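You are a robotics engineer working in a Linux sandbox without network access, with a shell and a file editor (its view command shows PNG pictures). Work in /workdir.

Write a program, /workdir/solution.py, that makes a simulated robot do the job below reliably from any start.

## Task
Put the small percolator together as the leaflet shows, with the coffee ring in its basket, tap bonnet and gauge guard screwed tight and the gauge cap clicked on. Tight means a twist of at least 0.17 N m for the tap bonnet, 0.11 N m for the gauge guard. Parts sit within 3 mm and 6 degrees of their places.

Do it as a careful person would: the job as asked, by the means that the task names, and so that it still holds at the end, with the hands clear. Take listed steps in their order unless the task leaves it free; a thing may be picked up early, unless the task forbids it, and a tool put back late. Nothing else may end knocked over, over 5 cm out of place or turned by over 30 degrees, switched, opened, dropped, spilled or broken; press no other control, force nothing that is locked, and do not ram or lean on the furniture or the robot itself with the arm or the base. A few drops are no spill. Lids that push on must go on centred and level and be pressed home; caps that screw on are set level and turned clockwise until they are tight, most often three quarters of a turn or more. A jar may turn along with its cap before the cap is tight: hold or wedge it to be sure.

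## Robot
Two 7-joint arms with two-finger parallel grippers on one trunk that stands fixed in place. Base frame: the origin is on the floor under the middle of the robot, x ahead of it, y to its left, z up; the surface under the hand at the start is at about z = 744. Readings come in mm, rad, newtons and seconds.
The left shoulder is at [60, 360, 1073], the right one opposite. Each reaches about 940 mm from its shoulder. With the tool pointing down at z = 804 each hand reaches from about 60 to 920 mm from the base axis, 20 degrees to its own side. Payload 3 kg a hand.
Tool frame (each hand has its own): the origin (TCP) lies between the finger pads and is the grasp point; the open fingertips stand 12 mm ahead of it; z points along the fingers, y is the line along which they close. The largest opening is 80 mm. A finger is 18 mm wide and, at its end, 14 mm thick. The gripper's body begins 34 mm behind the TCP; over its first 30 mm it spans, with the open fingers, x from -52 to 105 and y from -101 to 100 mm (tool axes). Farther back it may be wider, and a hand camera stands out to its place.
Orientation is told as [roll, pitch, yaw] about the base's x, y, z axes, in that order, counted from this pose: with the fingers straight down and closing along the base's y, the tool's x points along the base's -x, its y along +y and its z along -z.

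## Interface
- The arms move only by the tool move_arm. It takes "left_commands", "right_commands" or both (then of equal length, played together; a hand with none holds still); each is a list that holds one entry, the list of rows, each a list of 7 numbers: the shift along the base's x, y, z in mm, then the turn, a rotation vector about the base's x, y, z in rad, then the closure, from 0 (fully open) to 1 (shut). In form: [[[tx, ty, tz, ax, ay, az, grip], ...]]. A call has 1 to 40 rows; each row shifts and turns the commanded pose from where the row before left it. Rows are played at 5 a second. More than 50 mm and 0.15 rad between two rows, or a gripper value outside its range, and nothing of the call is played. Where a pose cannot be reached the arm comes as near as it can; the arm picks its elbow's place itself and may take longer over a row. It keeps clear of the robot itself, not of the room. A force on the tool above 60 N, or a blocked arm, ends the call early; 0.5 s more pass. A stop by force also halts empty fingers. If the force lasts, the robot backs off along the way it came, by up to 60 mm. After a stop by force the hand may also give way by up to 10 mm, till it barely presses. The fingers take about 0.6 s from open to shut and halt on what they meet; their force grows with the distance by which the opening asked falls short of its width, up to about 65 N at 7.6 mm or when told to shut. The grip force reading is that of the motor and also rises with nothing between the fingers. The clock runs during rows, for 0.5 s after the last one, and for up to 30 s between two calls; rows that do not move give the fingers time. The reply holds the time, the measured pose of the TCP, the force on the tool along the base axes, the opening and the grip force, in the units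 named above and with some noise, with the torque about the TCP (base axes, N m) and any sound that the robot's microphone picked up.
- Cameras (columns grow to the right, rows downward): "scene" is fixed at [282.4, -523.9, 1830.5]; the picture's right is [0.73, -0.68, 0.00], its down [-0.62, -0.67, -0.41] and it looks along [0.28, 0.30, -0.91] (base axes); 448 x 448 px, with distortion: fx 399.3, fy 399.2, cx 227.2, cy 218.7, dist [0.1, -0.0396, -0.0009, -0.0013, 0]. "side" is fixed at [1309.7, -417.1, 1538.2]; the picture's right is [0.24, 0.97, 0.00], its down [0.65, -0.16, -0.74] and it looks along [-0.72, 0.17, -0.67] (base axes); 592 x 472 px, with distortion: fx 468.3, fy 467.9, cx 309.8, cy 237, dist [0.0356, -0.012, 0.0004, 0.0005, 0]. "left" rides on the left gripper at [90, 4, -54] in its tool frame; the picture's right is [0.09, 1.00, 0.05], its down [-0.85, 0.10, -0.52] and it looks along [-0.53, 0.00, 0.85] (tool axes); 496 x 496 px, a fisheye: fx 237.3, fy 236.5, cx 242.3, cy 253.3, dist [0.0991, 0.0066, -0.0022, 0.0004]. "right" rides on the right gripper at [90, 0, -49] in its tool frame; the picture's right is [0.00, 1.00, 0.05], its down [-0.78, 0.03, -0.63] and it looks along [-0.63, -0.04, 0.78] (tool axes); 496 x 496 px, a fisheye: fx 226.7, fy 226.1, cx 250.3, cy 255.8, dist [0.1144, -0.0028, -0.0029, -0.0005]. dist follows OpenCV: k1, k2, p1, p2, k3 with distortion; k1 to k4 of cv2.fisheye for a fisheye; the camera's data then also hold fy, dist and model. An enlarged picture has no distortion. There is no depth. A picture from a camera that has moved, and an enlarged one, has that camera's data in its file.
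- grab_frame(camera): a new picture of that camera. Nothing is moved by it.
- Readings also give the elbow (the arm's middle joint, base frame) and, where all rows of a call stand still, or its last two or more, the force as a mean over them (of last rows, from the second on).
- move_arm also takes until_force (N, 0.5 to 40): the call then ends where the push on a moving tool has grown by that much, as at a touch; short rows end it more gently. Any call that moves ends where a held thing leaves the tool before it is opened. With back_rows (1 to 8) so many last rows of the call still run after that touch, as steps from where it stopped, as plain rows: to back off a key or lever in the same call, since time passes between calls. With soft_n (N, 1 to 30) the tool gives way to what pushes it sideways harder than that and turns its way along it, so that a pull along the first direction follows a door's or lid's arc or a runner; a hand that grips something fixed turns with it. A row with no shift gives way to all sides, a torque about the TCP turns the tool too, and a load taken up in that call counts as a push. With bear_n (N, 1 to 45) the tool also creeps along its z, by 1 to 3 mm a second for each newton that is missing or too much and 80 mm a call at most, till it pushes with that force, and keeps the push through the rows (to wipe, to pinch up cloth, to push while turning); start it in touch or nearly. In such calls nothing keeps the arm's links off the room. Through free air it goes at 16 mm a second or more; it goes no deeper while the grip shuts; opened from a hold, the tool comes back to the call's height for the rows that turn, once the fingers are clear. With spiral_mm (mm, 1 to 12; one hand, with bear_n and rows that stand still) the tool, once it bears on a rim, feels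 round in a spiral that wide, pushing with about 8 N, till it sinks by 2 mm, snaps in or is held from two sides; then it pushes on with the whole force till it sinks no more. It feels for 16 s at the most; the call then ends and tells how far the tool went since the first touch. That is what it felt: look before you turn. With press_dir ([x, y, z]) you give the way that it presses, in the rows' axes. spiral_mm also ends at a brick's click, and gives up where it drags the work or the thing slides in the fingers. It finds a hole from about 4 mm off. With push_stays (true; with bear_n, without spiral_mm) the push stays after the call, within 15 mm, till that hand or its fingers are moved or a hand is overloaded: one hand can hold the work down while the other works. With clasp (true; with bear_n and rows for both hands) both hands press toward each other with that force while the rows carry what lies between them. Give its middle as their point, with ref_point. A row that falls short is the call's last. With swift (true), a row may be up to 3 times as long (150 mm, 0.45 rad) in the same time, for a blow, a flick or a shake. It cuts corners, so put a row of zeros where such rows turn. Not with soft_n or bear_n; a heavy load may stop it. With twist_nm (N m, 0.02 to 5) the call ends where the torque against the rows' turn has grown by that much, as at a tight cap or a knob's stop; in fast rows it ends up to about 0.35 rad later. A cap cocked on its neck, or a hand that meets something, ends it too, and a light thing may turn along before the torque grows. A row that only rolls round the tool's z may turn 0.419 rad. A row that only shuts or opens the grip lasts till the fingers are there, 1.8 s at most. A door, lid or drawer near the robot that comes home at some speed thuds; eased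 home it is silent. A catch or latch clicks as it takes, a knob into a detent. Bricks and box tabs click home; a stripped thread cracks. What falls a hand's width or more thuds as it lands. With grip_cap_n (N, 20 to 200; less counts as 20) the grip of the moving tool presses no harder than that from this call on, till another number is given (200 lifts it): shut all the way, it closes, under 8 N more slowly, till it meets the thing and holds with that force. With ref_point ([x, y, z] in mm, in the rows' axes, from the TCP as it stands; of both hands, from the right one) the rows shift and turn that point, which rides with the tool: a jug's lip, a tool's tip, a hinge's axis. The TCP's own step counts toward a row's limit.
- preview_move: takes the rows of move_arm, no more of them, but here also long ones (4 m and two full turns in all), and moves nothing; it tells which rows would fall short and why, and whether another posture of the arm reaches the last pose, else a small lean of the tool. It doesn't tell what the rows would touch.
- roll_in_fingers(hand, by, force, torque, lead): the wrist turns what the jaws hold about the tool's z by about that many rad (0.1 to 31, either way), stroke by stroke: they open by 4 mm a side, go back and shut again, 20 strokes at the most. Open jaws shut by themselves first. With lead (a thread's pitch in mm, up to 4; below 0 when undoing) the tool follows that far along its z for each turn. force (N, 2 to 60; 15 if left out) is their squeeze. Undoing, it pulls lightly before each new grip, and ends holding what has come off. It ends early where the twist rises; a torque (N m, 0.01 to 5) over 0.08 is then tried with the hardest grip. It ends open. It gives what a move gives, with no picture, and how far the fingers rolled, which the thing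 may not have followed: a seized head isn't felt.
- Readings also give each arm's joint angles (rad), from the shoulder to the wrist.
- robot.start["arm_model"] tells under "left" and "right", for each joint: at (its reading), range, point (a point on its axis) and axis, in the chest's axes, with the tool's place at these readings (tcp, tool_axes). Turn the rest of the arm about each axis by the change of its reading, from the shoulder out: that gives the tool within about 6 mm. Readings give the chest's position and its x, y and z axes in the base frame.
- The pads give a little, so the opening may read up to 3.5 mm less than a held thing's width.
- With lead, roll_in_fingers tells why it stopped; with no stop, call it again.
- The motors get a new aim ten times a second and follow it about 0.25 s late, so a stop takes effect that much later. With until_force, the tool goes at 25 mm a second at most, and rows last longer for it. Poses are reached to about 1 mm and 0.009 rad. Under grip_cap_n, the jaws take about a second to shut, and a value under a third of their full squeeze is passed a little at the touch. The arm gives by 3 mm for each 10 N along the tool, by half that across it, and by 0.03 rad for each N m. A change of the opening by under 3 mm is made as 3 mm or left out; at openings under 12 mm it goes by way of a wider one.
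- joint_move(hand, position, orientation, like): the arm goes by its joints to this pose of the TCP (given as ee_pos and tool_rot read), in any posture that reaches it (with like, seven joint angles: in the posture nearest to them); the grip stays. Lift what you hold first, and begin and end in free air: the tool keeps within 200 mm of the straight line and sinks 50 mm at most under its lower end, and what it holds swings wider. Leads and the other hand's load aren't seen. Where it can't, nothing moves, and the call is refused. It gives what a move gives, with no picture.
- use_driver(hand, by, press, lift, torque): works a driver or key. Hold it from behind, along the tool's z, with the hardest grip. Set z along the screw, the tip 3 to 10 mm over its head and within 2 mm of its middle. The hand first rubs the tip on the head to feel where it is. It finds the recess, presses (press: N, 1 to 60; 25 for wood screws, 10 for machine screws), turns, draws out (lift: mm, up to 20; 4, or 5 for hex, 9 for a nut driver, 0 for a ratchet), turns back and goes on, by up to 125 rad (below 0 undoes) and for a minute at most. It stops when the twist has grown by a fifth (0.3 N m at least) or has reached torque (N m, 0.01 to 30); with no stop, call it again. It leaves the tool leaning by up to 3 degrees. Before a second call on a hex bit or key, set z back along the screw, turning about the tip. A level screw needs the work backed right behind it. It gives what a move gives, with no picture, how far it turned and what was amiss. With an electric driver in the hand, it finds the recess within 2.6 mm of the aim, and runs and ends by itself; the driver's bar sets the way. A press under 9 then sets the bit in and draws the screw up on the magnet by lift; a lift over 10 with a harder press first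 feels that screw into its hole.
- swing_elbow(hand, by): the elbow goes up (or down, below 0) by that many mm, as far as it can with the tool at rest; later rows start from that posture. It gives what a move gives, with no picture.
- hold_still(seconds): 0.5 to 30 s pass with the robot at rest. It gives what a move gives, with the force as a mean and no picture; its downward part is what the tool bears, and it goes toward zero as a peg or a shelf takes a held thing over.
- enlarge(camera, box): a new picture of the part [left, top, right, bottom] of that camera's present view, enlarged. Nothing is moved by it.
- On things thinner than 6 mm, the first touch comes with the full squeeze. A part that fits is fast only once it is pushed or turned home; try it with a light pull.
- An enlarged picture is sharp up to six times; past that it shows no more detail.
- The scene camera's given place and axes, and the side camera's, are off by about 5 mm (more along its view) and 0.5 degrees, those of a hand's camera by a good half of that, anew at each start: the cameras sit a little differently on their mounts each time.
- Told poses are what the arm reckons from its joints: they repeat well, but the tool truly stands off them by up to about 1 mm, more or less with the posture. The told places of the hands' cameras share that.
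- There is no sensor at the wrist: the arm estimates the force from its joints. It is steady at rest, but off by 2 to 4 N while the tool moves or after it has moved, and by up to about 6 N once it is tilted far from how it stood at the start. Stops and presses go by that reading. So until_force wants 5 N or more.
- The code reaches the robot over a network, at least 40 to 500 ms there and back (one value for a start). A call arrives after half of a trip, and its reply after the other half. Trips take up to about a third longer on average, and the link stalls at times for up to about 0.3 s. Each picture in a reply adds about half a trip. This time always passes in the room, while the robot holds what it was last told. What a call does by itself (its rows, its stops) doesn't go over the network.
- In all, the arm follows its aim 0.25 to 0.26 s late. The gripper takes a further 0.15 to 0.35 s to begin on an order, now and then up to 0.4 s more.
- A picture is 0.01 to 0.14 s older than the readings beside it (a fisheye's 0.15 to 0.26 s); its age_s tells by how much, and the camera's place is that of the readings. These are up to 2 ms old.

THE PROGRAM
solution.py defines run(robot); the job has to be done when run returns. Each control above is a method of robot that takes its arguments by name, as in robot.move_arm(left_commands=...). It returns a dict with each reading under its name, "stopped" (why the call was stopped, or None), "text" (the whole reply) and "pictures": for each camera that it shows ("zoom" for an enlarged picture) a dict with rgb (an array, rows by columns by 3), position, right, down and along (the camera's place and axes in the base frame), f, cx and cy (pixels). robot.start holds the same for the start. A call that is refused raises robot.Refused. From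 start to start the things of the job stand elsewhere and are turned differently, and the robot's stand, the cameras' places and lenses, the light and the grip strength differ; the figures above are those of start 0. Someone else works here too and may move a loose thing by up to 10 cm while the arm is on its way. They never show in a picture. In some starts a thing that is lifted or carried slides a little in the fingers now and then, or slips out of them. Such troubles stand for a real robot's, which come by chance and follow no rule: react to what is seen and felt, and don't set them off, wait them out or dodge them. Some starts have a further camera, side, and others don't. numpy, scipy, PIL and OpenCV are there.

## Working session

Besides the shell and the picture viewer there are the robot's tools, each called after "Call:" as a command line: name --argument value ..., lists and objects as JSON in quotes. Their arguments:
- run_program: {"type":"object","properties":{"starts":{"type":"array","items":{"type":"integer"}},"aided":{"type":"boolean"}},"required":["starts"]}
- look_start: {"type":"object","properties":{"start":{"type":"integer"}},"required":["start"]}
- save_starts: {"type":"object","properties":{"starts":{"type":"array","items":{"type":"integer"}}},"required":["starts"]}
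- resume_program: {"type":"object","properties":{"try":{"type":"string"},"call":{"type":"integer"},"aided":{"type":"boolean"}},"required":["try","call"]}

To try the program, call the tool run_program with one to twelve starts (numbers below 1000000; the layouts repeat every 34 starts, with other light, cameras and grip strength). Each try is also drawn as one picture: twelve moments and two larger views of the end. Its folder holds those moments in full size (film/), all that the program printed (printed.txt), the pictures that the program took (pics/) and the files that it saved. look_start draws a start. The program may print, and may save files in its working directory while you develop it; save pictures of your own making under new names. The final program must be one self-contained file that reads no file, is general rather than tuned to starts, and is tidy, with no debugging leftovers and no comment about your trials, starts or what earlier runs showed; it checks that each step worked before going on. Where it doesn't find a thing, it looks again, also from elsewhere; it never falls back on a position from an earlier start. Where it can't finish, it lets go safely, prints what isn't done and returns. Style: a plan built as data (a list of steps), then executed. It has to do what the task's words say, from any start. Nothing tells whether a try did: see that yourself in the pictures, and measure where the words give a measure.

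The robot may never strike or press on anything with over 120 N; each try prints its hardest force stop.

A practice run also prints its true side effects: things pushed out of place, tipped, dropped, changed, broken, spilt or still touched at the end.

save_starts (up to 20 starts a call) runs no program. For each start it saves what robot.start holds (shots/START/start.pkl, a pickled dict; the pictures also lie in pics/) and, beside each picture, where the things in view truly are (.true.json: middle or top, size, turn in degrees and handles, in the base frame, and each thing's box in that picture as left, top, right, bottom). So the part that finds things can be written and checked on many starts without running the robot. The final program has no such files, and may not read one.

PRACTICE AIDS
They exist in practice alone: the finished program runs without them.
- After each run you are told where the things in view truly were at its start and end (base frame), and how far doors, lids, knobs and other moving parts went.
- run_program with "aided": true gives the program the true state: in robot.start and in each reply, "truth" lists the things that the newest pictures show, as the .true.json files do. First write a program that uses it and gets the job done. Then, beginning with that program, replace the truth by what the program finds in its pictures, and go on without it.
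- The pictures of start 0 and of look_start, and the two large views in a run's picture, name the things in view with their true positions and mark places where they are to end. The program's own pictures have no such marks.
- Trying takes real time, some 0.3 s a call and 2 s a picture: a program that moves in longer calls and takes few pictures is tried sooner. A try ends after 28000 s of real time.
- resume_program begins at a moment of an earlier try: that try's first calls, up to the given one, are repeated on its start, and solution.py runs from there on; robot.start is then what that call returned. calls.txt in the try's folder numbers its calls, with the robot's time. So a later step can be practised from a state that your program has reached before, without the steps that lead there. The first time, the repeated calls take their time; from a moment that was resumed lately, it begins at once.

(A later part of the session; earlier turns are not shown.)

Call:
run_program --starts '[42,37,47,54]' --aided true

```text
start 42: the program ran to its end; ended at 685 s after 519 calls; force stops 0; side effects: none; picture: runs/017_start42/film.png
truly, at the start (base frame, mm): pump stem middle [657.0, 132.0, 820.0], turned -48.0 degrees; stem spring middle [605.0, 123.0, 753.0], turned -83.0 degrees; coffee basket middle [595.0, 250.0, 770.0], turned -128.0 degrees; coffee filter ring middle [537.0, -385.0, 754.0], turned -9.0 degrees; spreader plate middle [494.0, 130.0, 753.0], turned 49.0 degrees; percolator lid middle [679.0, -453.0, 769.0], turned 106.0 degrees; tap seat cup middle [473.0, 274.0, 764.0], turned -101.0 degrees; tap spring middle [469.0, 237.0, 752.0], turned -62.0 degrees; sight tube middle [638.0, -337.0, 809.0], turned -89.0 degrees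; tap bonnet middle [416.0, 258.0, 773.0], turned -4.0 degrees; gauge guard middle [705.0, -306.0, 808.0], turned -142.0 degrees; gauge cap middle [527.0, -523.0, 757.0], turned 26.0 degrees; small percolator middle [606.0, -97.0, 854.0], turned -46.0 degrees; basket tray middle [548.0, 190.0, 747.0], turned -75.0 degrees; lid tray middle [621.0, -420.0, 753.0], turned -81.0 degrees
truly, at the end (base frame, mm): pump stem middle [657.0, 132.0, 820.0], turned -48.0 degrees; stem spring middle [605.0, 123.0, 753.0], turned -83.0 degrees; coffee basket middle [595.0, 250.0, 770.0], turned -128.0 degrees; coffee filter ring middle [537.0, -385.0, 754.0], turned -9.0 degrees; spreader plate middle [494.0, 130.0, 753.0], turned 49.0 degrees; percolator lid middle [622.0, -87.0, 982.0], turned 111.0 degrees; tap seat cup middle [541.0, -189.0, 834.0], turned -110.0 degrees; tap spring middle [541.0, -188.0, 838.0], turned 101.0 degrees; sight tube middle [638.0, -337.0, 809.0], turned -89.0 degrees; tap bonnet middle [540.0, -188.0, 858.0], turned 53.0 degrees; gauge guard middle [705.0, -306.0, 808.0], turned -142.0 degrees; gauge cap middle [527.0, -523.0, 757.0], turned 26.0 degrees
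Stopped: the pot is not where it was. Not done: screw bonnet, fit gauge guard, screw gauge guard, fit sight tube, fit gauge cap

start 37: the program ran to its end; ended at 613 s after 344 calls; force stops 0; side effects: none; picture: runs/017_start37/film.png
truly, at the start (base frame, mm): pump stem middle [757.0, -78.0, 825.0], turned -53.0 degrees; stem spring middle [772.0, 166.0, 754.0], turned 102.0 degrees; coffee basket middle [764.0, 81.0, 775.0], turned 74.0 degrees; coffee filter ring middle [470.0, -515.0, 759.0], turned -71.0 degrees; spreader plate middle [629.0, -21.0, 758.0], turned -154.0 degrees; percolator lid middle [593.0, -635.0, 774.0], turned 8.0 degrees; tap seat cup middle [721.0, -2.0, 769.0], turned -137.0 degrees; tap spring middle [684.0, -94.0, 757.0], turned 94.0 degrees; sight tube middle [570.0, -493.0, 814.0], turned 68.0 degrees; tap bonnet middle [643.0, 105.0, 767.0], turned -45.0 degrees; gauge guard middle [635.0, -499.0, 813.0], turned 27.0 degrees; gauge cap middle [436.0, -620.0, 762.0], turned 159.0 degrees; small percolator middle [652.0, -276.0, 859.0], turned -140.0 degrees; lid tray middle [553.0, -578.0, 758.0], turned -91.0 degrees
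truly, at the end (base frame, mm): pump stem middle [757.0, -78.0, 825.0], turned -53.0 degrees; stem spring middle [772.0, 166.0, 754.0], turned 102.0 degrees; coffee basket middle [764.0, 81.0, 775.0], turned 74.0 degrees; coffee filter ring middle [470.0, -515.0, 759.0], turned -71.0 degrees; spreader plate middle [629.0, -21.0, 758.0], turned -154.0 degrees; percolator lid middle [659.0, -297.0, 987.0], turned 1.0 degrees; tap seat cup middle [586.0, -188.0, 840.0], turned -85.0 degrees; tap spring middle [586.0, -187.0, 844.0], turned 91.0 degrees; sight tube middle [570.0, -493.0, 814.0], turned 68.0 degrees; tap bonnet middle [586.0, -188.0, 863.0], turned 143.0 degrees; gauge guard middle [539.0, -282.0, 893.0], turned 60.0 degrees; gauge cap middle [436.0, -620.0, 762.0], turned 159.0 degrees; lid tray middle [553.0, -578.0, 758.0], turned -91.0 degrees
Stopped: the pot is not where it was. Not done: screw gauge guard, fit sight tube, fit gauge cap

start 47: the program ran to its end; ended at 792 s after 498 calls; force stops 0; side effects: none; picture: runs/017_start47/film.png
truly, at the start (base frame, mm): pump stem middle [641.0, 106.0, 815.0], turned 56.0 degrees; stem spring middle [600.0, 66.0, 748.0], turned 83.0 degrees; coffee basket middle [563.0, 219.0, 765.0], turned 123.0 degrees; coffee filter ring middle [610.0, -348.0, 749.0], turned -93.0 degrees; spreader plate middle [500.0, 81.0, 748.0], turned -155.0 degrees; percolator lid middle [734.0, -436.0, 764.0], turned -130.0 degrees; tap seat cup middle [675.0, 243.0, 756.0], turned -57.0 degrees; tap spring middle [466.0, 311.0, 743.0], turned 15.0 degrees; sight tube middle [734.0, -298.0, 804.0], turned 144.0 degrees; tap bonnet middle [372.0, 218.0, 758.0], turned -25.0 degrees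; gauge guard middle [763.0, -293.0, 803.0], turned -63.0 degrees; gauge cap middle [610.0, -474.0, 752.0], turned 100.0 degrees; small percolator middle [638.0, -110.0, 849.0], turned -113.0 degrees; basket tray middle [525.0, 151.0, 742.0], turned -68.0 degrees; percolator leaflet middle [837.0, 241.0, 869.0], turned -65.0 degrees; lid tray middle [709.0, -418.0, 748.0], turned -80.0 degrees
truly, at the end (base frame, mm): pump stem middle [641.0, 106.0, 815.0], turned 56.0 degrees; stem spring middle [600.0, 66.0, 748.0], turned 83.0 degrees; coffee basket middle [563.0, 219.0, 765.0], turned 123.0 degrees; coffee filter ring middle [610.0, -348.0, 749.0], turned -93.0 degrees; spreader plate middle [500.0, 81.0, 748.0], turned -155.0 degrees; percolator lid middle [664.0, -121.0, 977.0], turned -124.0 degrees; tap seat cup middle [675.0, 243.0, 756.0], turned -57.0 degrees; tap spring middle [466.0, 311.0, 743.0], turned 15.0 degrees; sight tube middle [734.0, -298.0, 804.0], turned 144.0 degrees; tap bonnet middle [372.0, 218.0, 758.0], turned -25.0 degrees; gauge guard middle [763.0, -293.0, 803.0], turned -63.0 degrees; gauge cap middle [610.0, -474.0, 752.0], turned 100.0 degrees
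Stopped: the pot is not where it was. Not done: fit lid, fit seat cup, fit tap spring, fit bonnet, screw bonnet, fit gauge guard, screw gauge guard, fit sight tube, fit gauge cap

start 54: the program ran to its end; ended at 301 s after 220 calls; force stops 0; side effects: none; picture: runs/017_start54/film.png
truly, at the start (base frame, mm): pump stem middle [767.0, 5.0, 818.0], turned 159.0 degrees; stem spring middle [704.0, 0.0, 751.0], turned 7.0 degrees; coffee basket middle [742.0, 160.0, 767.0], turned -171.0 degrees; coffee filter ring middle [591.0, -448.0, 752.0], turned 141.0 degrees; spreader plate middle [612.0, 49.0, 751.0], turned -66.0 degrees; percolator lid middle [676.0, -586.0, 766.0], turned 54.0 degrees; tap seat cup middle [597.0, 242.0, 758.0], turned 1.0 degrees; tap spring middle [522.0, -58.0, 746.0], turned -129.0 degrees; sight tube middle [693.0, -453.0, 806.0], turned 10.0 degrees; tap bonnet middle [555.0, 154.0, 771.0], turned 178.0 degrees; gauge guard middle [768.0, -447.0, 805.0], turned 48.0 degrees; gauge cap middle [520.0, -542.0, 755.0], turned -56.0 degrees; small percolator middle [656.0, -179.0, 851.0], turned -141.0 degrees; basket tray middle [673.0, 87.0, 745.0], turned -88.0 degrees; lid tray middle [647.0, -521.0, 751.0], turned -104.0 degrees
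truly, at the end (base frame, mm): pump stem middle [767.0, 5.0, 818.0], turned 159.0 degrees; stem spring middle [704.0, 0.0, 751.0], turned 7.0 degrees; coffee basket middle [742.0, 160.0, 767.0], turned -171.0 degrees; coffee filter ring middle [591.0, -449.0, 752.0], turned 141.0 degrees; spreader plate middle [612.0, 49.0, 751.0], turned -66.0 degrees; percolator lid middle [674.0, -201.0, 979.0], turned 53.0 degrees; tap seat cup middle [592.0, -99.0, 833.0], turned -13.0 degrees; tap spring middle [592.0, -99.0, 837.0], turned -175.0 degrees; sight tube middle [693.0, -454.0, 806.0], turned 10.0 degrees; tap bonnet middle [592.0, -99.0, 860.0], turned 159.0 degrees; gauge guard middle [768.0, -449.0, 805.0], turned 48.0 degrees; gauge cap middle [520.0, -542.0, 755.0], turned -56.0 degrees
Stopped: the hand met something over the bonnet. Not done: screw bonnet, fit gauge guard, screw gauge guard, fit sight tube, fit gauge cap
```

```bash
cd /workdir; grep -h mount runs/017*/log.txt | cut -c1-80; sed -n '/STEP fit lid/,$p' runs/017_start37/log.txt | grep -v "refine\|travel\|suspect\|examine" | cut -c1-140 | head -190
```

```text
   2    0 mount left 0.0 [ 9.01 12.56 -1.98] [0. 0. 0.]
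   5    2 mount left 0.0 [ 9.02 12.56 -1.98] [-0. -0.  0.]
   7    2 mount right 0.0 [ 9.02 12.58 -1.86] [ 0. -0.  0.]
  10    6 mount right 0.0 [ 9.02 12.58 -1.86] [0. 0. 0.]
   2    0 mount left 0.0 [ 7.66 13.48 -1.62] [ 0. -0.  0.]
   5    2 mount left 0.0 [ 7.65 13.48 -1.61] [ 0. -0. -0.]
   7    2 mount right 0.0 [ 9.78 11.99 -1.92] [ 0. -0. -0.]
  10    4 mount right 0.0 [ 9.78 11.99 -1.91] [-0.  0. -0.]
   2    0 mount left 0.0 [ 8.48 12.65 -3.33] [-0. -0.  0.]
   5    3 mount left 0.0 [ 8.47 12.65 -3.33] [-0.  0.  0.]
   7    3 mount right 0.0 [ 7.96 13.28 -1.79] [0. 0. 0.]
  10    7 mount right 0.0 [ 7.96 13.28 -1.79] [-0.  0.  0.]
   2    0 mount left 0.0 [ 9.21 12.4  -2.11] [-0.  0.  0.]
   5    2 mount left 0.0 [ 9.21 12.4  -2.11] [ 0. -0.  0.]
   7    2 mount right 0.0 [ 8.   13.28 -1.57] [-0.  0. -0.]
  10    4 mount right 0.0 [ 8.01 13.28 -1.57] [-0. -0.  0.]
  47   47 STEP fit lid
  47   47  plan right direct [-15.   0.   0.] [-15.  -0.   0.] 3.37
  53   61  plan right direct [-15.   0.   0.] [-15.  -0.   0.] 0.37
  55   66     at lid m 0.79 s 0.98 d [ 0.  -0.1 -0.1] lean 0.0 err [ 2.  -0.9  1.7] #34
  56   68   shut gap 32.6 miss [ 1.01  0.08 -0.34]
  57   68     held lid m 0.75 s 0.90 d [-0.3 -1.   0.1] lean 0.1 err [ 1.7 -1.3  1.6] #35
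  60   76     held lid m 0.59 s 0.90 d [ 0.  -0.1 -0.1] lean 0.1 err [ 2.  -1.7  0.9] #36
  62   76     pot percolator m 0.50 s 0.39 d [ 2.  -0.1 -1.2] lean 0.0 err [ 1.5 -0.8  1.3] #37
  64   80     held lid m 0.62 s 0.90 d [-0.  -0.1 -0.1] lean 0.2 err [ 2.  -1.4  1.2] #38
  64   80     pot percolator m 0.61 s 0.41 d [-0.5  0.  -0.3] lean 0.0 err [ 0.9 -0.8  1. ] #39
  65   84   lowered to 218.18 floor 215.0 off [0.6  0.21] F [ 1.4 -1.7  4.5]
  66   84     held lid m 0.61 s 0.90 d [0.1 0.1 0.1] lean 0.1 err [ 2.3 -1.4  1.6] #40
  66   84    TRUE [  0.84  -0.29 217.5 ] tilt 0 yaw 8.0 pot [ 670.32 -297.83  746.  ] -140.0
  67   87   pressed 16 to 218.22 F [ 1.2 -1.6 14.9] gap 32.6 chest axes: [[1.0, 0.0, 0.0003], [0.0, 1.0, -0.0001], [-0.0003, 0.0001, 1.0]]
  68   87    TRUE [  0.2   -1.06 217.5 ] tilt 0 yaw 8.0 pot [ 670.32 -297.83  746.  ] -140.0
  72   92     pot percolator m 0.72 s 0.40 d [-0.2 -0.1  0. ] lean 0.0 err [ 0.7 -0.9  1. ] #41
  72   92     inspect lid m 0.59 s 0.92 d [ 1.3 -0.   0.5] lean 0.1 err [ 2.1 -1.9  1.4] #42
  72   92   off [-0.84 -1.    0.47] 0.09
  72   92    TRUE [  0.84  -0.29 217.5 ] tilt 0 yaw 8.0 pot [ 670.32 -297.83  746.  ] -140.0
  72   92 STEP fit seat cup
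  72   92  plan left direct [-105.    0.   22.] [-45.  -0.  22.] 11.34
  81  108  plan left direct [-105.    0.   22.] [-45.   0.  22.] 8.01
  83  113     at seat cup m 0.60 s 0.30 d [-0.4  0.   0.2] lean 0.0 err [-3.5  0.2  2.7] #50
  84  116   shut gap 3.0 miss [ 1.01 -0.34 -0.14]
  85  116     held seat cup m 0.43 s 0.18 d [0.3 0.  0.4] lean 0.0 err [-3.4 -0.7  2. ] #51
  89  123     held seat cup m 0.62 s 1.00 d [ 0.7  0.5 -1.2] lean 0.5 err [-1.8  0.4  0.8] #52
  91  123     pot percolator m 0.68 s 0.93 d [-3.3 -0.2  1.3] lean 0.2 err [-2.1  0.3  2.2] #53
  93  126     held seat cup m 0.63 s 1.00 d [ 0.2 -0.1 -0.1] lean 0.4 err [-2.7  0.3  1.3] #54
  93  126     pot percolator m 0.73 s 0.53 d [ 0.   0.  -0.1] lean 0.3 err [-2.   0.3  2.1] #55
  94  131    > move_arm stopped in row 15 (left hand): the force on the tool changed by as much as was asked; the commanded pose now l
  94  131   lowered to 90.9 floor 71.5 off [-0.12  0.41] F [-0.3  0.   0.3]
  95  131     held seat cup m 0.62 s 0.80 d [ 0.1 -0.   0. ] lean 0.2 err [-2.1  0.9  0.9] #56
  95  131    TRUE [-0.02  0.42 92.  ] tilt 0 yaw -77.0 pot [ 670.32 -297.83  746.  ] -140.0
  96  134   pressed 16 to 83.36 F [-1.6  2.2 14.4] gap 3.7 chest axes: [[1.0, 0.0, 0.0002], [0.0, 1.0, -0.0001], [-0.0002, 0.0001, 1.0]]
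  97  134    TRUE [-0.67 -0.34 84.  ] tilt 0 yaw -77.0 pot [ 670.32 -297.83  746.  ] -140.0
  98  138   pressed 26 to 72.9 F [-5.4  7.4 26.4] gap 3.5 chest axes: [[1.0, 0.0, 0.0006], [0.0, 1.0, -0.0003], [-0.0006, 0.0003, 1.0]]
  99  138    TRUE [-0.02  0.42 74.  ] tilt 1 yaw -78.0 pot [ 670.32 -297.83  746.  ] -140.0
 102  142     pot percolator m 0.74 s 0.50 d [ 0.1 -0.  -0.2] lean 0.2 err [-1.9  0.3  1.9] #57
 102  142     inspect seat cup m 0.66 s 0.34 d [-0.   0.  -0.3] lean 0.4 err [-1.9  1.9  0.6] #58
 102  142   off [ 0.02  0.   -0.34] 0.39
 102  142    TRUE [-0.67 -0.34 75.  ] tilt 1 yaw -78.0 pot [ 670.32 -297.83  746.  ] -140.0
 102  142 STEP fit tap spring
 102  142  plan left direct [-45.   0.  22.] [-45.  -0.  22.] 11.49
 109  150  plan left direct [-45.   0.  22.] [-45.  -0.  22.] 8.85
 111  157     at tap spring m 0.79 s 0.95 d [ 0.5  0.1 -0.4] lean 0.0 err [-1.7 -0.2  1.1] #64
 112  160   shut gap 14.4 miss [0.09 0.5  0.02]
 113  160     held tap spring m 0.80 s 0.92 d [-0.   0.1 -0. ] lean 0.5 err [-1.6  0.8  0.1] #65
 116  165     held tap spring m 0.79 s 1.00 d [ 0.4  0.  -0.1] lean 0.2 err [-1.4  0.3  0. ] #66
 118  165     pot percolator m 0.67 s 0.90 d [-0.5 -0.2  0.2] lean 0.3 err [-2.4  0.1  2.1] #67
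 118  165     onto seat cup m 0.56 s 0.54 d [ 0.  -0.1  0.2] lean 0.4 err [-3.  -0.2  1. ] #68
 120  168     held tap spring m 0.66 s 1.00 d [ 0.1  0.  -0. ] lean 0.3 err [-1.1  0.5  0.6] #69
 120  168     pot percolator m 0.71 s 0.49 d [-0.2  0.2  0.5] lean 0.2 err [-2.6  0.3  2.6] #70
 120  168     onto seat cup m 0.55 s 0.54 d [-0.1  0.1 -0.2] lean 0.4 err [-3.3 -0.   1.3] #71
 121  172    > move_arm stopped in row 12 (left hand): the force on the tool changed by as much as was asked; the commanded pose now l
 121  172   lowered to 109.11 floor 90.75 off [ 0.47 -1.01] F [ 0.2  0.4 -0.5]
 122  172     held tap spring m 0.71 s 0.92 d [ 1.1  0.1 -0.1] lean 5.8 err [-0.5  0.4  0.1] #72
 122  172    TRUE [ -0.02   0.42 111.  ] tilt 7 yaw 95.0 pot [ 670.32 -297.83  746.  ] -140.0
 122  172   BLOCKED 109.07
 125  176     held tap spring m 0.75 s 1.00 d [-0.1  0.1  0. ] lean 0.4 err [-1.   0.2  0.8] #73
 127  176     pot percolator m 0.64 s 0.87 d [ 0.6 -0.1 -0.1] lean 0.3 err [-2.   0.2  2.5] #74
 127  176     onto seat cup m 0.64 s 0.57 d [ 0.1 -0.1  0.2] lean 0.5 err [-2.6 -0.2  1.4] #75
 129  179     held tap spring m 0.69 s 1.00 d [-0.2 -0.1  0.1] lean 0.3 err [-0.6  1.2  0.9] #76
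 129  179     pot percolator m 0.70 s 0.49 d [-0.   0.2  0.1] lean 0.3 err [-2.   0.4  2.6] #77
 129  179     onto seat cup m 0.54 s 0.58 d [ 0.1  0.  -0.2] lean 0.6 err [-2.5  0.1  1.4] #78
 130  186   lowered to 89.32 floor 87.5 off [-0.11 -0.13] F [-0.2 -0.3  5.7]
 131  186     held tap spring m 0.70 s 0.48 d [ 1.6 -0.2 -0.3] lean 5.3 err [-0.   0.8  0.3] #79
 131  186    TRUE [-0.02  0.42 91.  ] tilt 6 yaw 97.0 pot [ 670.32 -297.83  746.  ] -140.0
 134  190     pot percolator m 0.74 s 0.45 d [ 0.1 -0.1 -0.4] lean 0.3 err [-1.9  0.3  2.3] #80
 134  190     inspect tap spring m 0.50 s 0.60 d [-0.1 -0.4 -0.6] lean 0.3 err [-1.   1.4  0.6] #81
 134  190   off [-0.28  0.34 -0.64] 0.26
 134  190    TRUE [-0.02  0.42 91.  ] tilt 1 yaw 98.0 pot [ 670.32 -297.83  746.  ] -140.0
 134  190 STEP fit bonnet
 134  190  plan left RELAY [33.  0.  0.] [15.  0.  2.] 3.58
 143  207  plan left RELAY [32.  0.  0.] [-120.    0.    3.] 0.86
 145  219     at bonnet m 0.56 s 1.00 d [ 0.3  0.2 -0.6] lean 94.8 err [-1.1 -0.4  0.6] #89
 146  222   shut gap 34.4 miss [ 0.53 -0.23 -0.76]
 147  222     held bonnet m 0.58 s 1.00 d [0.1 0.  0.2] lean 94.6 err [-1.1 -0.   0.7] #90
 151  231     held bonnet m 0.59 s 1.00 d [ 0.1 -0.1 -0. ] lean 92.3 err [-2.2 -0.1  1.2] #91
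 153  233     held bonnet m 0.58 s 1.00 d [ 0.1 -0.   0. ] lean 92.2 err [-1.9 -1.   0.9] #92
 154  238    > move_arm stopped in row 10 (left hand): the force on the tool changed by as much as was asked; the commanded pose now l
 156  240  plan left direct [-121.    0.  -42.] [-30.   0.  50.] 16.14
 161  251  plan left direct [-121.    0.  -42.] [-75.   0.  52.] 14.77
 170  258  plan left direct [-121.    0.  -42.] [-75.  -0.  52.] 13.56
 172  264     at bonnet m 0.55 s 1.00 d [-0.1  0.1 -0.1] lean 94.6 err [-1.4 -0.7  1.3] #109
 173  267   shut gap 34.2 miss [-0.13  0.16  0.42]
 174  267     held bonnet m 0.59 s 0.91 d [0.  0.  0.2] lean 94.8 err [-1.4 -0.4  1.5] #110
 178  276     held bonnet m 0.53 s 0.92 d [ 0.6  0.  -0.5] lean 2.1 err [-1.9  0.4 -1. ] #111
 180  276     pot percolator m 0.57 s 0.90 d [-0.7  0.7 -1.1] lean 0.3 err [-2.5  0.1  1.2] #112
 182  279     held bonnet m 0.51 s 0.92 d [ 0.2 -0.   0. ] lean 0.2 err [-1.5 -0.3 -0.9] #113
 182  279     pot percolator m 0.60 s 0.58 d [ 0.4  0.  -0.4] lean 0.2 err [-2.1  0.1  0.8] #114
 183  285    > move_arm stopped in row 22 (left hand): the force on the tool changed by as much as was asked; the commanded pose now l
 183  285   lowered to 92.67 floor 90.9 off [0.02 0.23] F [0.  0.6 1.3]
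 184  285     held bonnet m 0.58 s 0.74 d [0.3 0.  0. ] lean 0.9 err [-1.8  0.5 -0.2] #115
 184  285    TRUE [-0.02  0.42 94.  ] tilt 0 yaw 150.0 pot [ 670.32 -297.83  746.  ] -140.0
 187  290     pot percolator m 0.55 s 0.46 d [-0.  -0.1 -0.1] lean 0.2 err [-2.1 -0.   0.7] #116
 187  290     inspect bonnet m 0.60 s 1.00 d [ 0.1 -0.1 -0.3] lean 0.4 err [-0.2  2.2 -0.2] #117
 187  290   off [-0.09  0.   -0.32] 0.42
 187  290    TRUE [-0.02  0.42 94.  ] tilt 0 yaw 150.0 pot [ 670.32 -297.83  746.  ] -140.0
 187  290 STEP screw bonnet 0.17
 194  302     pot percolator m 0.79 s 0.20 d [-0.6 -1.8  0.8] lean 0.2 err [-1.5  0.   1.5] #118
 196  306     pot percolator m 0.75 s 0.23 d [-0.3  0.1  0. ] lean 0.2 err [-1.8  0.1  1.6] #119
 196  306    TRUE [-0.02  0.42 94.  ] tilt 0 yaw 150.0 pot [ 670.32 -297.83  746.  ] -140.0
 200  315   stroke 80 grip 20 gap 34.1 F [0.3 5.5 2.2] T 0.09 twist -0.05
 204  324   stroke 80 grip 20 gap 34.4 F [-1.6  3.2  0.8] T 0.12 twist 0.03
 208  334   stroke 80 grip 20 gap 34.2 F [-1.2  1.1  5.2] T 0.09 twist -0.03
 212  343   stroke 80 grip 20 gap 34.2 F [-2.2  1.1  2.8] T 0.17 twist -0.04
 213  343     pot percolator m 0.68 s 0.34 d [-1.3 -0.9 -0.2] lean 0.2 err [-2.8  0.7  1.4] #120
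 213  343    TRUE [-0.03 -1.36 93.  ] tilt 0 yaw -115.0 pot [ 668.7  -297.51  746.  ] -139.0
 217  353   stroke 80 grip 20 gap 33.9 F [-0.5  1.2  1.7] T 0.02 twist -0.03
 221  362   stroke 80 grip 20 gap 34.2 F [-1.5  2.2  3.1] T 0.27 twist -0.02
 225  372   stroke 80 grip 20 gap 34.2 F [-0.2  1.   3.6] T 0.21 twist 0.06
 229  380   stroke 80 grip 20 gap 35.0 F [-2.   2.7  1.2] T 0.02 twist -0.02
 230  380     pot percolator m 0.65 s 0.34 d [-2.  -1.2 -0.2] lean 0.2 err [-1.7 -0.9  1.2] #121
 230  380    TRUE [ 0.62  1.19 92.  ] tilt 0 yaw -27.0 pot [ 667.32 -295.83  746.  ] -140.0
 234  390   stroke 80 grip 20 gap 33.9 F [-2.5  2.5  0.9] T 0.09 twist -0.11
 238  399   stroke 80 grip 20 gap 34.1 F [-0.5 -0.4  0.9] T 0.09 twist 0.03
 242  409   stroke 80 grip 20 gap 33.9 F [-1.6  0.5  0.4] T 0.06 twist 0.04
 246  418   stroke 80 grip 20 gap 33.9 F [-2.2  1.1 -0.8] T 0.18 twist 0.03
 247  418     pot percolator m 0.65 s 0.34 d [-1.4 -1.3  0.2] lean 0.2 err [-1.1 -0.3  1.4] #122
 247  418    TRUE [-0.02  0.42 90.  ] tilt 0 yaw 13.0 pot [ 665.32 -293.83  746.  ] -140.0
 251  428   stroke 80 grip 20 gap 33.4 F [-1.7  2.5  0.4] T 0.02 twist 0.0
 255  437   stroke 80 grip 20 gap 33.6 F [-1.2  1.  -0.8] T 0.14 twist -0.03
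 256  437     pot percolator m 0.63 s 0.34 d [-1.1 -0.8 -0.3] lean 0.2 err [-2.1 -0.   1.1] #123
 256  437    TRUE [ 0.74 -0.22 90.  ] tilt 0 yaw -149.0 pot [ 664.32 -293.83  746.  ] -140.0
 260  447   stroke 20 grip 28 gap 33.0 F [-1.2  1.9  0.8] T 0.14 twist 0.02
 261  447     pot percolator m 0.73 s 0.31 d [-0.4  0.1  0.3] lean 0.2 err [-1.   1.1  1.4] #124
 261  447    TRUE [ 0.1  -0.99 90.  ] tilt 0 yaw -171.0 pot [ 664.32 -292.83  746.  ] -140.0
 265  454   stroke 20 grip 33 gap 32.5 F [0.1 1.2 0.3] T 0.21 twist 0.12
 266  454     pot percolator m 0.73 s 0.31 d [-0.   1.3 -0.1] lean 0.2 err [-1.7  0.7  1.3] #125
 266  454    TRUE [ 0.25 -0.61 90.  ] tilt 0 yaw 167.0 pot [ 663.94 -293.15  746.  ] -141.0
 270  462   stroke 20 grip 38 gap 33.3 F [-6.4  8.2  2.8] T 0.51 twist 0.43
 271  462     pot percolator m 0.73 s 0.31 d [0.7 2.4 0.1] lean 0.2 err [-2.1  0.   1.4] #126
 271  462    TRUE [ 0.42 -0.22 89.  ] tilt 0 yaw 148.0 pot [ 664.55 -292.46  746.  ] -142.0
 275  471   stroke 20 grip 40 gap 33.3 F [0.3 9.6 0.4] T 0.77 twist 0.59
 277  473     pot percolator m 0.66 s 0.25 d [2.7 2.3 0.4] lean 0.3 err [-2.5  0.   1.9] #127
 277  473     inspect bonnet m 0.76 s 1.00 d [ 0.3 -0.1 -0.7] lean 0.5 err [-1.9  1.   1.1] #128
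 277  473   off [-0.27 -0.19 -0.73] 0.46
 277  473    TRUE [ 0.22 -0.25 89.  ] tilt 0 yaw 146.0 pot [ 664.75 -295.06  746.  ] -144.0
 277  473 STEP fit gauge guard
 277  473  plan right direct [0. 0. 0.] [-0. -0.  0.] 3.51
 286  492  plan right direct [0. 0. 0.] [-0. -0.  0.] 0.3
 288  497     at gauge guard m 0.84 s 1.00 d [ 0.2 -0.  -0.3] lean 0.0 err [ 1.9 -0.9  1.7] #131
 290  500   shut gap 21.0 miss [ 0.81  1.32 -1.14]
 291  500     held gauge guard m 0.77 s 0.92 d [-0.2 -1.   0. ] lean 0.2 err [ 2.1 -0.8  1.5] #132
 294  508     held gauge guard m 0.81 s 1.00 d [ 0. -0.  0.] lean 0.2 err [ 1.7 -1.2  1.5] #133
 296  508     pot percolator m 0.72 s 0.53 d [ 3.1 -0.9  0.6] lean 0.4 err [0.5 0.6 2.8] #134
 298  511     held gauge guard m 0.80 s 1.00 d [-0.1  0.   0. ] lean 0.2 err [ 1.6 -0.7  2. ] #135
 298  511     pot percolator m 0.69 s 0.45 d [ 0.1  0.  -0.1] lean 0.7 err [0.6 0.6 2.7] #136
 299  514    > move_arm stopped in row 10 (right hand): the force on the tool changed by as much as was asked; the commanded pose now 
 299  514   lowered to 86.09 floor 84.5 off [-1.31  0.59] F [-1.9 -1.2  2.1]
 300  514     held gauge guard m 0.80 s 0.97 d [ 1.1 -0.1  0.1] lean 0.1 err [ 1.8 -0.9  1.4] #137
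 300  514    TRUE [ 2.03 -0.19 87.5 ] tilt 0 yaw 21.0 pot [ 664.75 -295.06  746.  ] -144.0
 303  518     pot percolator m 0.55 s 0.35 d [ 0.5  0.6 -0.9] lean 1.1 err [1.1 1.2 1.9] #138
 303  518     inspect gauge guard m 0.86 s 1.00 d [-0.5 -0.5 -0.2] lean 1.0 err [ 2.1 -0.7  1.2] #139
 303  518   off [-0.12  0.67 -0.21] 1.0
 303  518    TRUE [ 2.03 -0.19 87.5 ] tilt 0 yaw 21.0 pot [ 664.75 -295.06  746.  ] -144.0
 303  518 STEP screw gauge guard 0.11
 306  524     pot percolator m 0.78 s 0.12 d [0.8 0.8 0.3] lean 1.7 err [2.3 1.2 2.1] #140
 308  527     pot percolator m 0.78 s 0.15 d [ 1.2 -0.2 -1.6] lean 2.9 err [3.5 1.  0.5] #141
 308  527    TRUE [ 2.03 -0.19 87.5 ] tilt 0 yaw 21.0 pot [ 664.75 -295.06  746.  ] -144.0
 312  536   stroke 85 grip 20 gap 20.3 F [-2.  -3.2  1.1] T 0.24 twist 0.06
 316  546   stroke 85 grip 20 gap 20.3 F [-1.3 -3.3  1.6] T 0.11 twist 0.01
 320  556   stroke 85 grip 20 gap 20.3 F [-4.8 -1.   2.4] T 0.17 twist 0.01
 324  566   stroke 85 grip 20 gap 20.5 F [-5.1 -0.7  1.7] T 0.29 twist 0.1
 325  566     pot percolator m 0.55 s 0.15 d [-3.7 -2.9 -0.8] lean 4.9 err [ 2.8 -0.6 -0.3] #142
 325  566    TRUE [ 0.56  0.13 85.5 ] tilt 0 yaw 23.0 pot [ 660.52 -294.9   746.  ] -147.0
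 329  577   stroke 85 grip 20 gap 21.0 F [-1.4 -6.7  3.3] T 0.13 twist -0.03
 333  587   stroke 85 grip 20 gap 20.3 F [-1.6 -1.9  2.2] T 0.11 twist 0.02
 337  596   stroke 85 grip 20 gap 20.3 F [-3.2 -2.1  2.9] T 0.19 twist 0.05
 341  606   stroke 85 grip 20 gap 20.5 F [-3.1 -3.   2.8] T 0.06 twist 0.01
 342  606     pot percolator m 0.29 s 0.14 d [ 1.9 -4.4  0. ] lean 8.4 err [ 4.3 -0.7 -0.2] #143
 344  613 END
```

```bash
cd /workdir && sed -n '/STEP fit lid/,$p' runs/017_start47/log.txt | grep -v "refine\|suspect\|examine" | cut -c1-140 | head -24; grep "level\|sketch\|SCENE" runs/017_start47/log.txt | cut -c1-150; echo; sed -n '/STEP screw bonnet/,$p' runs/017_start54/log.txt | cut -c1-150; echo; grep "TROUBLE\|BLOCK\|NOT\|FIND\|STEP" runs/017_start42/log.txt | cut -c1-120;  sed -n '/STEP screw bonnet/,$p' runs/017_start42/log.txt | cut -c1-150 | grep -v stroke | head -20
```

```text
  68   71 STEP fit lid
  68   71  plan right direct [15.  0.  0.] [15.  0. -0.] 3.37
  69   91   travel right [ 734.62 -434.12  920.83] [15.  0.  0.]
  71   94   travel right [ 734.62 -434.12  822.14] [15.  0.  0.]
  74   97  plan right direct [15.  0.  0.] [15. -0. -0.] 0.27
  76  102     at lid m 0.77 s 0.97 d [-0.1 -0.  -0.1] lean 0.0 err [-0.5  0.8  2.7] #46
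  77  105   shut gap 32.6 miss [ 0.07  0.12 -0.49]
  78  105     held lid m 0.75 s 0.89 d [-0.2  0.5 -0. ] lean 0.5 err [-0.9  0.5  2.6] #47
  80  113   travel right [ 757.77  -99.37 1052.45] [15. -0. -0.]
  82  118     held lid m 0.62 s 0.89 d [ 0.   0.1 -0.1] lean 0.2 err [-1.   1.   2.2] #48
  84  118     pot percolator m 0.74 s 0.29 d [-2.2  5.4  1. ] lean 0.0 err [-2.1  2.6  0.8] #49
  84  118   travel right [ 661.68 -119.61 1011.58] [15. -0. -0.]
  87  124     held lid m 0.59 s 0.89 d [-0.  -0.1  0.1] lean 0.2 err [-0.8  1.7  2.8] #50
  87  124     pot percolator m 0.67 s 0.30 d [0.  0.  0.2] lean 0.0 err [-2.1  2.7  1. ] #51
  88  129    > move_arm stopped in row 13 (right hand): the force on the tool changed by as much as was asked; the commanded pose now 
  88  129   lowered to 219.14 floor 215.0 off [ 0.31 -0.44] F [0.3 0.3 0.9]
  89  129     held lid m 0.63 s 0.90 d [0. 0. 0.] lean 0.5 err [-0.7  1.3  2.5] #52
  89  129    TRUE [  1.19   0.36 217.5 ] tilt 0 yaw -130.0 pot [ 664.23 -121.14  736.  ] -113.0
  90  133   pressed 16 to 219.24 F [-0.4 -0.6 15.6] gap 32.6 chest axes: [[1.0, 0.0, 0.0004], [0.0, 1.0, -0.0001], [-0.0004, 0.0001, 1.0]]
  91  133    TRUE [  0.27  -0.03 217.5 ] tilt 0 yaw -130.0 pot [ 664.23 -121.14  736.  ] -113.0
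  92  136   pressed 26 to 219.24 F [-3.3 -2.1 26.1] gap 32.2 chest axes: [[1.0, 0.0, 0.0007], [0.0, 1.0, 0.0], [-0.0007, 0.0, 1.0]]
  93  136    TRUE [  0.66  -0.95 217.5 ] tilt 0 yaw -130.0 pot [ 664.23 -121.14  736.  ] -113.0
  94  140   pressed 35 to 219.25 F [-7.  -3.8 33.2] gap 32.2 chest axes: [[1.0, 0.0, 0.0009], [0.0, 1.0, 0.0], [-0.0009, 0.0, 1.0]]
  95  140    TRUE [  0.66  -0.95 217.5 ] tilt 0 yaw -130.0 pot [ 664.23 -121.14  736.  ] -113.0
  12    7     level percolator m 0.47 s 1.00 d [0. 0. 0.] lean 0.0 err [-2.1  3.1  5.1] #0
  12    7     sketch basket tray m 0.52 s 1.00 d [0. 0. 0.] lean 0.0 err [-1.2  4.1  1.6] #1
  12    7     sketch lid tray m 0.60 s 1.00 d [0. 0. 0.] lean 0.0 err [-0.8  7.   4.1] #2
  12    7     sketch leaflet m 0.38 s 0.96 d [0. 0. 0.] lean 0.0  #3
  12    7 SCENE table 741.12 percolator [-2.1  3.1  5.1] basket tray [-1.2  4.1  1.6] lid tray [-0.8  7.   4.1] leaflet [744. 210. 741.]
  14    7     level percolator m 0.43 s 1.00 d [0. 0. 0.] lean 0.0 err [-1.9  1.3  3.9] #4
  17   26     level percolator m 0.45 s 1.00 d [0. 0. 0.] lean 0.0 err [ 0.6 -2.1  0.7] #5
  50   71     level percolator m 0.44 s 1.00 d [0. 0. 0.] lean 0.0 err [ 0.8 -2.7 -0.2] #30
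  68   71 SCENE table 735.83 percolator [ 0.8 -2.7 -0.2] basket tray [ 1.5 -6.6 -0.2] lid tray [ 0.8  2.3 -0.1] leaflet [752. 194. 736.] pump stem [ 1

 212  281 STEP screw bonnet 0.17
 213  283   travel left [588.76 -97.23 921.36] [-10.   0.  28.]
 215  286     pot percolator m 0.78 s 0.20 d [-0.3 -0.8 -0.5] lean 0.6 err [-1.9  0.9 -3.2] #129
 216  290    > move_arm stopped in row 15 (left hand): the force on the tool changed by as much as was asked; the commanded pose now l
 220  301 END

   0    0 STEP survey
  59   34 FIND gauge guard [ 619.05 -423.49  739.56] 300
  64   55 STEP fit lid
  87   71 FIND gauge cap [ 624.07 -315.58  755.75] 120.0
 124  126 STEP fit seat cup
 147  140 FIND bonnet [414.02 260.6  741.92] 120.0
 208  219 STEP fit tap spring
 257  288   BLOCKED 107.91
 268  300   BLOCKED 108.99
 277  309   BLOCKED 109.76
 286  318   BLOCKED 109.33
 287  320   TROUBLE the tap spring cannot reach its place as it lies in the fingers
 345  399   BLOCKED 109.79
 357  413 STEP fit bonnet
 422  500 STEP screw bonnet 0.17
 422  500 STEP screw bonnet 0.17
 423  503   travel right [ 534.59 -173.47  929.73] [85.  0. 28.]
 425  506     pot percolator m 0.79 s 0.19 d [ 2.4 -1.4 -0. ] lean 0.1 err [-1.2 -4.   3.6] #268
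 427  510     pot percolator m 0.70 s 0.24 d [-0.2  0.1 -0.6] lean 0.2 err [-1.4 -3.9  3. ] #269
 427  510    TRUE [ 0.33  1.08 94.  ] tilt 0 yaw 11.0 pot [626.5 -77.2 741. ] -46.0
 444  544     pot percolator m 0.54 s 0.38 d [-2.1 -5.6  0.3] lean 0.1 err [-1.6 -2.8  3.3] #270
 444  544    TRUE [ 0.33 -1.08 93.  ] tilt 0 yaw -133.0 pot [626.8 -78.5 741. ] -44.0
 461  580     pot percolator m 0.58 s 0.34 d [-1.  -3.2 -0.4] lean 0.1 err [-1.7 -2.9  2.9] #271
 461  580    TRUE [ 0.39 -0.04 92.  ] tilt 0 yaw -77.0 pot [624.44 -80.16 741.  ] -43.0
 478  615     pot percolator m 0.58 s 0.33 d [-1.  -4.1 -0.1] lean 0.0 err [-0.6 -3.   2.8] #272
 478  615    TRUE [ 0.45 -0.42 90.  ] tilt 0 yaw -31.0 pot [621.07 -82.82 741.  ] -42.0
 487  633     pot percolator m 0.59 s 0.33 d [-0.2 -3.3 -0.2] lean 0.0 err [-0.7 -3.   2.5] #273
 487  633    TRUE [ 0.52 -0.8  90.  ] tilt 0 yaw 169.0 pot [619.7  -84.49 741.  ] -41.0
 492  642     pot percolator m 0.71 s 0.27 d [ 2.  -1.7 -0. ] lean 0.0 err [-1.6 -4.2  2.5] #274
 492  642    TRUE [ 0.52  0.99 90.  ] tilt 0 yaw 148.0 pot [620.07 -84.82 741.  ] -42.0
 497  649     pot percolator m 0.68 s 0.27 d [-1.2 -1.6  0.4] lean 0.0 err [-2.2 -4.2  2.9] #275
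 497  649    TRUE [ 0.62  0.61 90.  ] tilt 0 yaw 123.0 pot [619.7  -84.49 741.  ] -41.0
 502  656     pot percolator m 0.58 s 0.24 d [-3.4 -1.6  1.2] lean 0.0 err [-4.5 -2.9  4.1] #276
 502  656    TRUE [-0.02 -0.42 89.  ] tilt 0 yaw 99.0 pot [620.32 -85.17 741.  ] -40.0
 507  664     pot percolator m 0.37 s 0.25 d [-1.7 -1.2  0. ] lean 0.0 err [-6.5 -3.1  4.2] #277
```

```bash
cd /workdir && awk '$1>=97 && $1<=128' runs/017_start47/log.txt | grep -v "refine\|suspect\|examine\|pressed\|TRUE" | cut -c1-140 | head -24;  awk '$1>=250 && $1<=287' runs/017_start42/log.txt | grep -v "refine\|suspect\|examine\|travel" | cut -c1-140 | head -24; awk '$1>=66 && $1<=147' runs/017_start42/log.txt | grep -B6 "FIND" | cut -c1-140
```

```text
 101  149     pot percolator m 0.35 s 0.16 d [6.6 3.1 5.1] lean 0.0 err [4.5 5.8 6.2] #53
 101  149     inspect lid m 0.66 s 0.76 d [-3.6 -5.1 -3.6] lean 0.3 err [-1.6  1.5  2.5] #54
 101  149   off [ 4.14 -4.71 -3.62] 0.34
 104  152     pot percolator m 0.24 s 0.31 d [-7.3 -5.7  2.6] lean 0.1 err [-2.8  0.   8.8] #55
 104  152   TROUBLE the pot is not where it was
 104  152  plan right direct [15.  0.  0.] [15.  0.  0.] 1.19
 105  157   travel right [ 667.08 -114.41 1038.17] [15.  0.  0.]
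 111  158  plan right direct [15.  0.  0.] [15. -0. -0.] 0.83
 111  158   travel right [ 663.33 -119.39 1034.58] [15.  0.  0.]
 115  164  plan right direct [15.  0.  0.] [15. -0. -0.] 0.05
 117  171     at lid m 0.67 s 0.96 d [ 0.  -0.  -0.1] lean 0.0 err [-1.1  1.9  2.4] #67
 118  174   shut gap 32.6 miss [0.23 0.38 0.18]
 119  174     held lid m 0.62 s 0.90 d [-0.2  0.5  0.3] lean 0.6 err [-1.5  0.7  2.4] #68
 120  177   travel right [ 759.79  -89.91 1057.96] [15. -0. -1.]
 123  181     held lid m 0.60 s 0.90 d [-0.   0.1 -0.2] lean 0.7 err [-0.7  1.1  2.2] #69
 125  181     pot percolator m 0.71 s 0.30 d [-6.6 -3.2 -5. ] lean 0.0 err [-2.1  2.6  1.1] #70
 125  181   travel right [ 661.71 -119.6  1011.12] [15. -0. -0.]
 128  187     held lid m 0.59 s 0.90 d [-0.1  0.   0.2] lean 0.1 err [-0.8  0.8  3. ] #71
 128  187     pot percolator m 0.65 s 0.30 d [-0.  -0.  -0.1] lean 0.0 err [-2.1  2.6  1. ] #72
 251  281     held tap spring m 0.83 s 1.00 d [ 0.3 -0.  -0.2] lean 0.5 err [ 0.1 -0.3 -0.5] #165
 253  281     pot percolator m 0.64 s 0.88 d [-0.9  0.3 -0. ] lean 0.5 err [-0.9 -0.8  0.3] #166
 253  281     onto seat cup m 0.70 s 0.52 d [-0.   0.1  0. ] lean 0.5 err [-0.9 -0.3  0. ] #167
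 255  284     held tap spring m 0.68 s 1.00 d [ 0.2  0.  -0.1] lean 0.3 err [ 0.5 -0.3 -0.2] #168
 255  284     pot percolator m 0.66 s 0.50 d [-0.5 -0.2  0.9] lean 0.4 err [-1.3 -0.9  1.2] #169
 255  284     onto seat cup m 0.66 s 0.52 d [-0.2  0.  -0.2] lean 0.5 err [-1.6 -0.4  0.7] #170
 256  288    > move_arm stopped in row 12 (left hand): the force on the tool changed by as much as was asked; the commanded pose now l
 256  288   lowered to 107.93 floor 92.32 off [0.04 0.03] F [-0.1  0.5 -0.7]
 257  288     held tap spring m 0.79 s 0.97 d [ 1.   0.1 -0. ] lean 4.9 err [ 0.7 -0.7 -1.2] #171
 257  288    TRUE [  1.74   1.11 110.  ] tilt 6 yaw 110.0 pot [626.5 -77.2 741. ] -46.0
 257  288   BLOCKED 107.91
 262  294     held tap spring m 0.79 s 1.00 d [ 0.1  0.  -0.1] lean 0.1 err [ 1.2 -0.8 -1.5] #172
 264  294     pot percolator m 0.64 s 0.84 d [ 0.5  0.2 -0.6] lean 0.5 err [-0.8 -0.8  0.6] #173
 264  294     onto seat cup m 0.70 s 0.54 d [ 0.1 -0.   0.2] lean 0.5 err [-0.9 -0.3  0.3] #174
 266  296     held tap spring m 0.67 s 1.00 d [-0. -0. -0.] lean 0.2 err [ 0.8 -0.3 -1.6] #175
 266  296     pot percolator m 0.73 s 0.48 d [ 0.1 -0.1 -0.1] lean 0.5 err [-0.7 -0.8  0.5] #176
 266  296     onto seat cup m 0.73 s 0.53 d [ 0.2  0.  -0.3] lean 0.6 err [-0.6 -0.3 -0.1] #177
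 267  300    > move_arm stopped in row 12 (left hand): the force on the tool changed by as much as was asked; the commanded pose now l
 267  300   lowered to 108.96 floor 87.9 off [ 0.17 -0.16] F [ 1.1 -1.   0.9]
 268  300     held tap spring m 0.73 s 1.00 d [0.2 0.  0. ] lean 0.9 err [ 1.8  0.1 -0.8] #178
 268  300    TRUE [  2.44   1.83 110.  ] tilt 2 yaw 110.0 pot [626.5 -77.2 741. ] -46.0
 268  300   BLOCKED 108.99
 271  303     held tap spring m 0.77 s 1.00 d [ 0.1  0.  -0. ] lean 0.4 err [ 1.5 -0.3 -1.3] #179
 273  303     pot percolator m 0.63 s 0.82 d [0.  0.  0.1] lean 0.6 err [-0.6 -0.8  0.6] #180
  81   71     suspect gauge cap m 0.44 s 0.87 d [ 5.3 -4.3 -0.1] lean 91.9 err [114.2 201.9  -1.4] #62
  82   71     examine gauge cap m 0.13 s 0.66 d [ 3.8 -4.1  0. ] lean 94.5 err [112.7 202.1  -1.2] #63
  84   71     examine gauge cap m 0.29 s 0.52 d [ 0.   0.6 -0.2] lean 0.0 err [162.9 296.7  -8.3] #64
  85   71     examine gauge cap m 0.14 s 0.71 d [ 0.1 -1.  -0.1] lean 93.2 err [58.3 96.8 -1.4] #65
  86   71     examine gauge cap m 0.13 s 0.70 d [-0.2 -0.4 -0. ] lean 92.1 err [ 69.9 120.9  -1.3] #66
  87   71     examine gauge cap m 0.20 s 0.65 d [ 2.  -1.7 -0.4] lean 80.1 err [115.5 193.5  -1.7] #67
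  87   71 FIND gauge cap [ 624.07 -315.58  755.75] 120.0
--
 142  140     examine bonnet m 0.22 s 1.00 d [0.1 4.3 0.1] lean 0.0 err [ 2.3  0.2 -3.9] #106
 143  140     examine bonnet m 0.22 s 0.90 d [-0.1  0.   0. ] lean 0.0 err [ 2.1 -3.8 -4.1] #107
 144  140     examine bonnet m 0.20 s 1.00 d [-0.1 -0.7  0.4] lean 0.0 err [ 2.4  0.2 -3.3] #108
 145  140     examine bonnet m 0.22 s 1.00 d [ 0.4 -0.8  2. ] lean 102.9 err [  5.5  25.  -11.9] #109
 146  140     examine bonnet m 0.11 s 0.99 d [-0.   0.2 -0.6] lean 94.0 err [ -0.4  11.  -15.3] #110
 147  140     examine bonnet m 0.12 s 1.00 d [-0.4  0.1  0.2] lean 94.8 err [  0.6  11.6 -15.2] #111
 147  140 FIND bonnet [414.02 260.6  741.92] 120.0
```

```bash
cd /workdir && awk '$1<=64' runs/017_start42/log.txt | grep "examine" | cut -c1-110 | tail -32; SIZE=280 python3 dbg.py 017_start42:63,106 017_start47:53,54
```

```text
  20   20     examine basket m 0.65 s 1.00 d [0.2 0.2 2.8] lean 0.0 err [-0.8  1.9 -0.7] #9
  21   20     examine spreader plate m 0.79 s 0.97 d [0.7 0.6 0.6] lean 0.0 err [-1.1  2.1 -2.5] #10
  22   20     examine bonnet m 0.56 s 0.66 d [-1.   1.2  0. ] lean 0.0 err [-1.9  2.5 -3.1] #11
  23   20     examine bonnet m 0.58 s 0.55 d [-1.1  1.3  0. ] lean 0.0 err [-2.   2.6 -3.1] #12
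  24   20     examine bonnet m 0.17 s 0.58 d [-0.9  0.4 -0.2] lean 105.4 err [-12.4   8.7 -14.8] #13
  25   20     examine seat cup m 0.76 s 1.00 d [ 0.8 -0.   0. ] lean 0.0 err [-1.3  2.3 -3.1] #14
  26   20     examine stem spring m 0.62 s 1.00 d [-0.3  1.2 -0. ] lean 0.0 err [ 0.   1.3 -3.1] #15
  27   20     examine tap spring m 0.63 s 1.00 d [ 0.4 -0.  -0. ] lean 0.0 err [-1.6  2.7 -3.1] #16
  32   34     examine lid m 0.78 s 1.00 d [ 0.8  0.2 -0.3] lean 0.0 err [-1.9 -3.2  2.9] #20
  33   34     examine sight tube m 0.67 s 0.90 d [ 0.6 -0.2  0.1] lean 0.0 err [-1.4 -1.6 -4.4] #21
  34   34     examine gauge guard m 0.43 s 0.90 d [-0.1  0.   0.1] lean 0.0 err [ 0.1 -0.9 -4.5] #22
  35   34     examine gauge guard m 0.18 s 0.90 d [ 0.4 -0.2 -0. ] lean 0.0 err [-153.8 -192.4   -4.6] #23
  36   34     examine gauge guard m 0.18 s 0.90 d [ 0.3 -0.3  0. ] lean 0.0 err [-24.7 -35.9  -4.5] #24
  37   34     examine gauge guard m 0.16 s 0.60 d [-1.7  0.4  0.2] lean 82.3 err [ 20.7  -7.8 -55.5] #25
  38   34     examine gauge guard m 0.18 s 0.64 d [2.6 1.7 0.2] lean 92.3 err [ -8.3  28.1 -55.9] #26
  39   34     examine gauge guard m 0.25 s 0.51 d [ 2.2 -1.  -0. ] lean 90.5 err [ 32.6  37.7 -60. ] #27
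  40   34     examine coffee ring m 0.62 s 0.80 d [1.2 0.  1.9] lean 0.0 err [-2.2 -2.5 -2.2] #28
  41   34     examine gauge cap m 0.51 s 0.83 d [2.  0.1 0.1] lean 0.0 err [-3.1 -4.9 -4. ] #29
  42   34     examine gauge cap m 0.50 s 0.83 d [2.2 0.4 0.1] lean 0.0 err [-3.1 -4.8 -4. ] #30
  43   34     examine gauge cap m 0.11 s 1.00 d [ 1.2 -0.5 -0. ] lean 0.0 err [-78.8 -16.8  -8.1] #31
  44   34     examine gauge cap m 0.59 s 0.83 d [ 1.3  2.  -0.1] lean 90.5 err [108.9 206.2  -1.2] #32
  45   34     examine gauge cap m 0.46 s 0.89 d [ 1.1  1.  -0.1] lean 93.8 err [-96.7  94.3  -5.3] #33
  46   34     examine gauge cap m 0.22 s 0.58 d [ 1.   0.1 -0.1] lean 92.4 err [-115.8   89.7   -5.2] #34
  54   34     examine gauge guard m 0.45 s 0.90 d [ 0.3 -0.2  0.1] lean 0.0 err [ 0.1 -0.9 -4.4] #35
  55   34     examine gauge guard m 0.46 s 0.90 d [-0.  -0.1  0.1] lean 0.0 err [ 0.  -0.9 -4.4] #36
  56   34     examine gauge guard m 0.44 s 0.87 d [-0.1 -0.   0.1] lean 0.0 err [ 0.  -0.8 -4.4] #37
  57   34     examine gauge guard m 0.38 s 1.00 d [ 0.4 -0.  -0.1] lean 90.8 err [ -30.7 -436.8  -60.3] #38
  58   34     examine gauge guard m 0.24 s 0.68 d [-0.2  0.6  0.3] lean 78.9 err [ 18.6  -5.  -55.5] #39
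  59   34     examine gauge guard m 0.19 s 0.49 d [ 0.3  0.1 -0. ] lean 90.4 err [-276.3 -103.2  -60. ] #40
  62   55     examine gauge guard m 0.51 s 0.48 d [ 2.4 -1.2  0.3] lean 88.6 err [ 56.6 -14.6 -59.7] #41
  63   55     examine gauge guard m 0.45 s 0.61 d [0.7 0.4 0.3] lean 86.5 err [ 92.1 -21.5 -59.6] #42
  64   55     examine gauge guard m 0.41 s 0.68 d [ 1.9 -1.7  0.6] lean 89.7 err [ 93.7 -23.7 -59.3] #43
```

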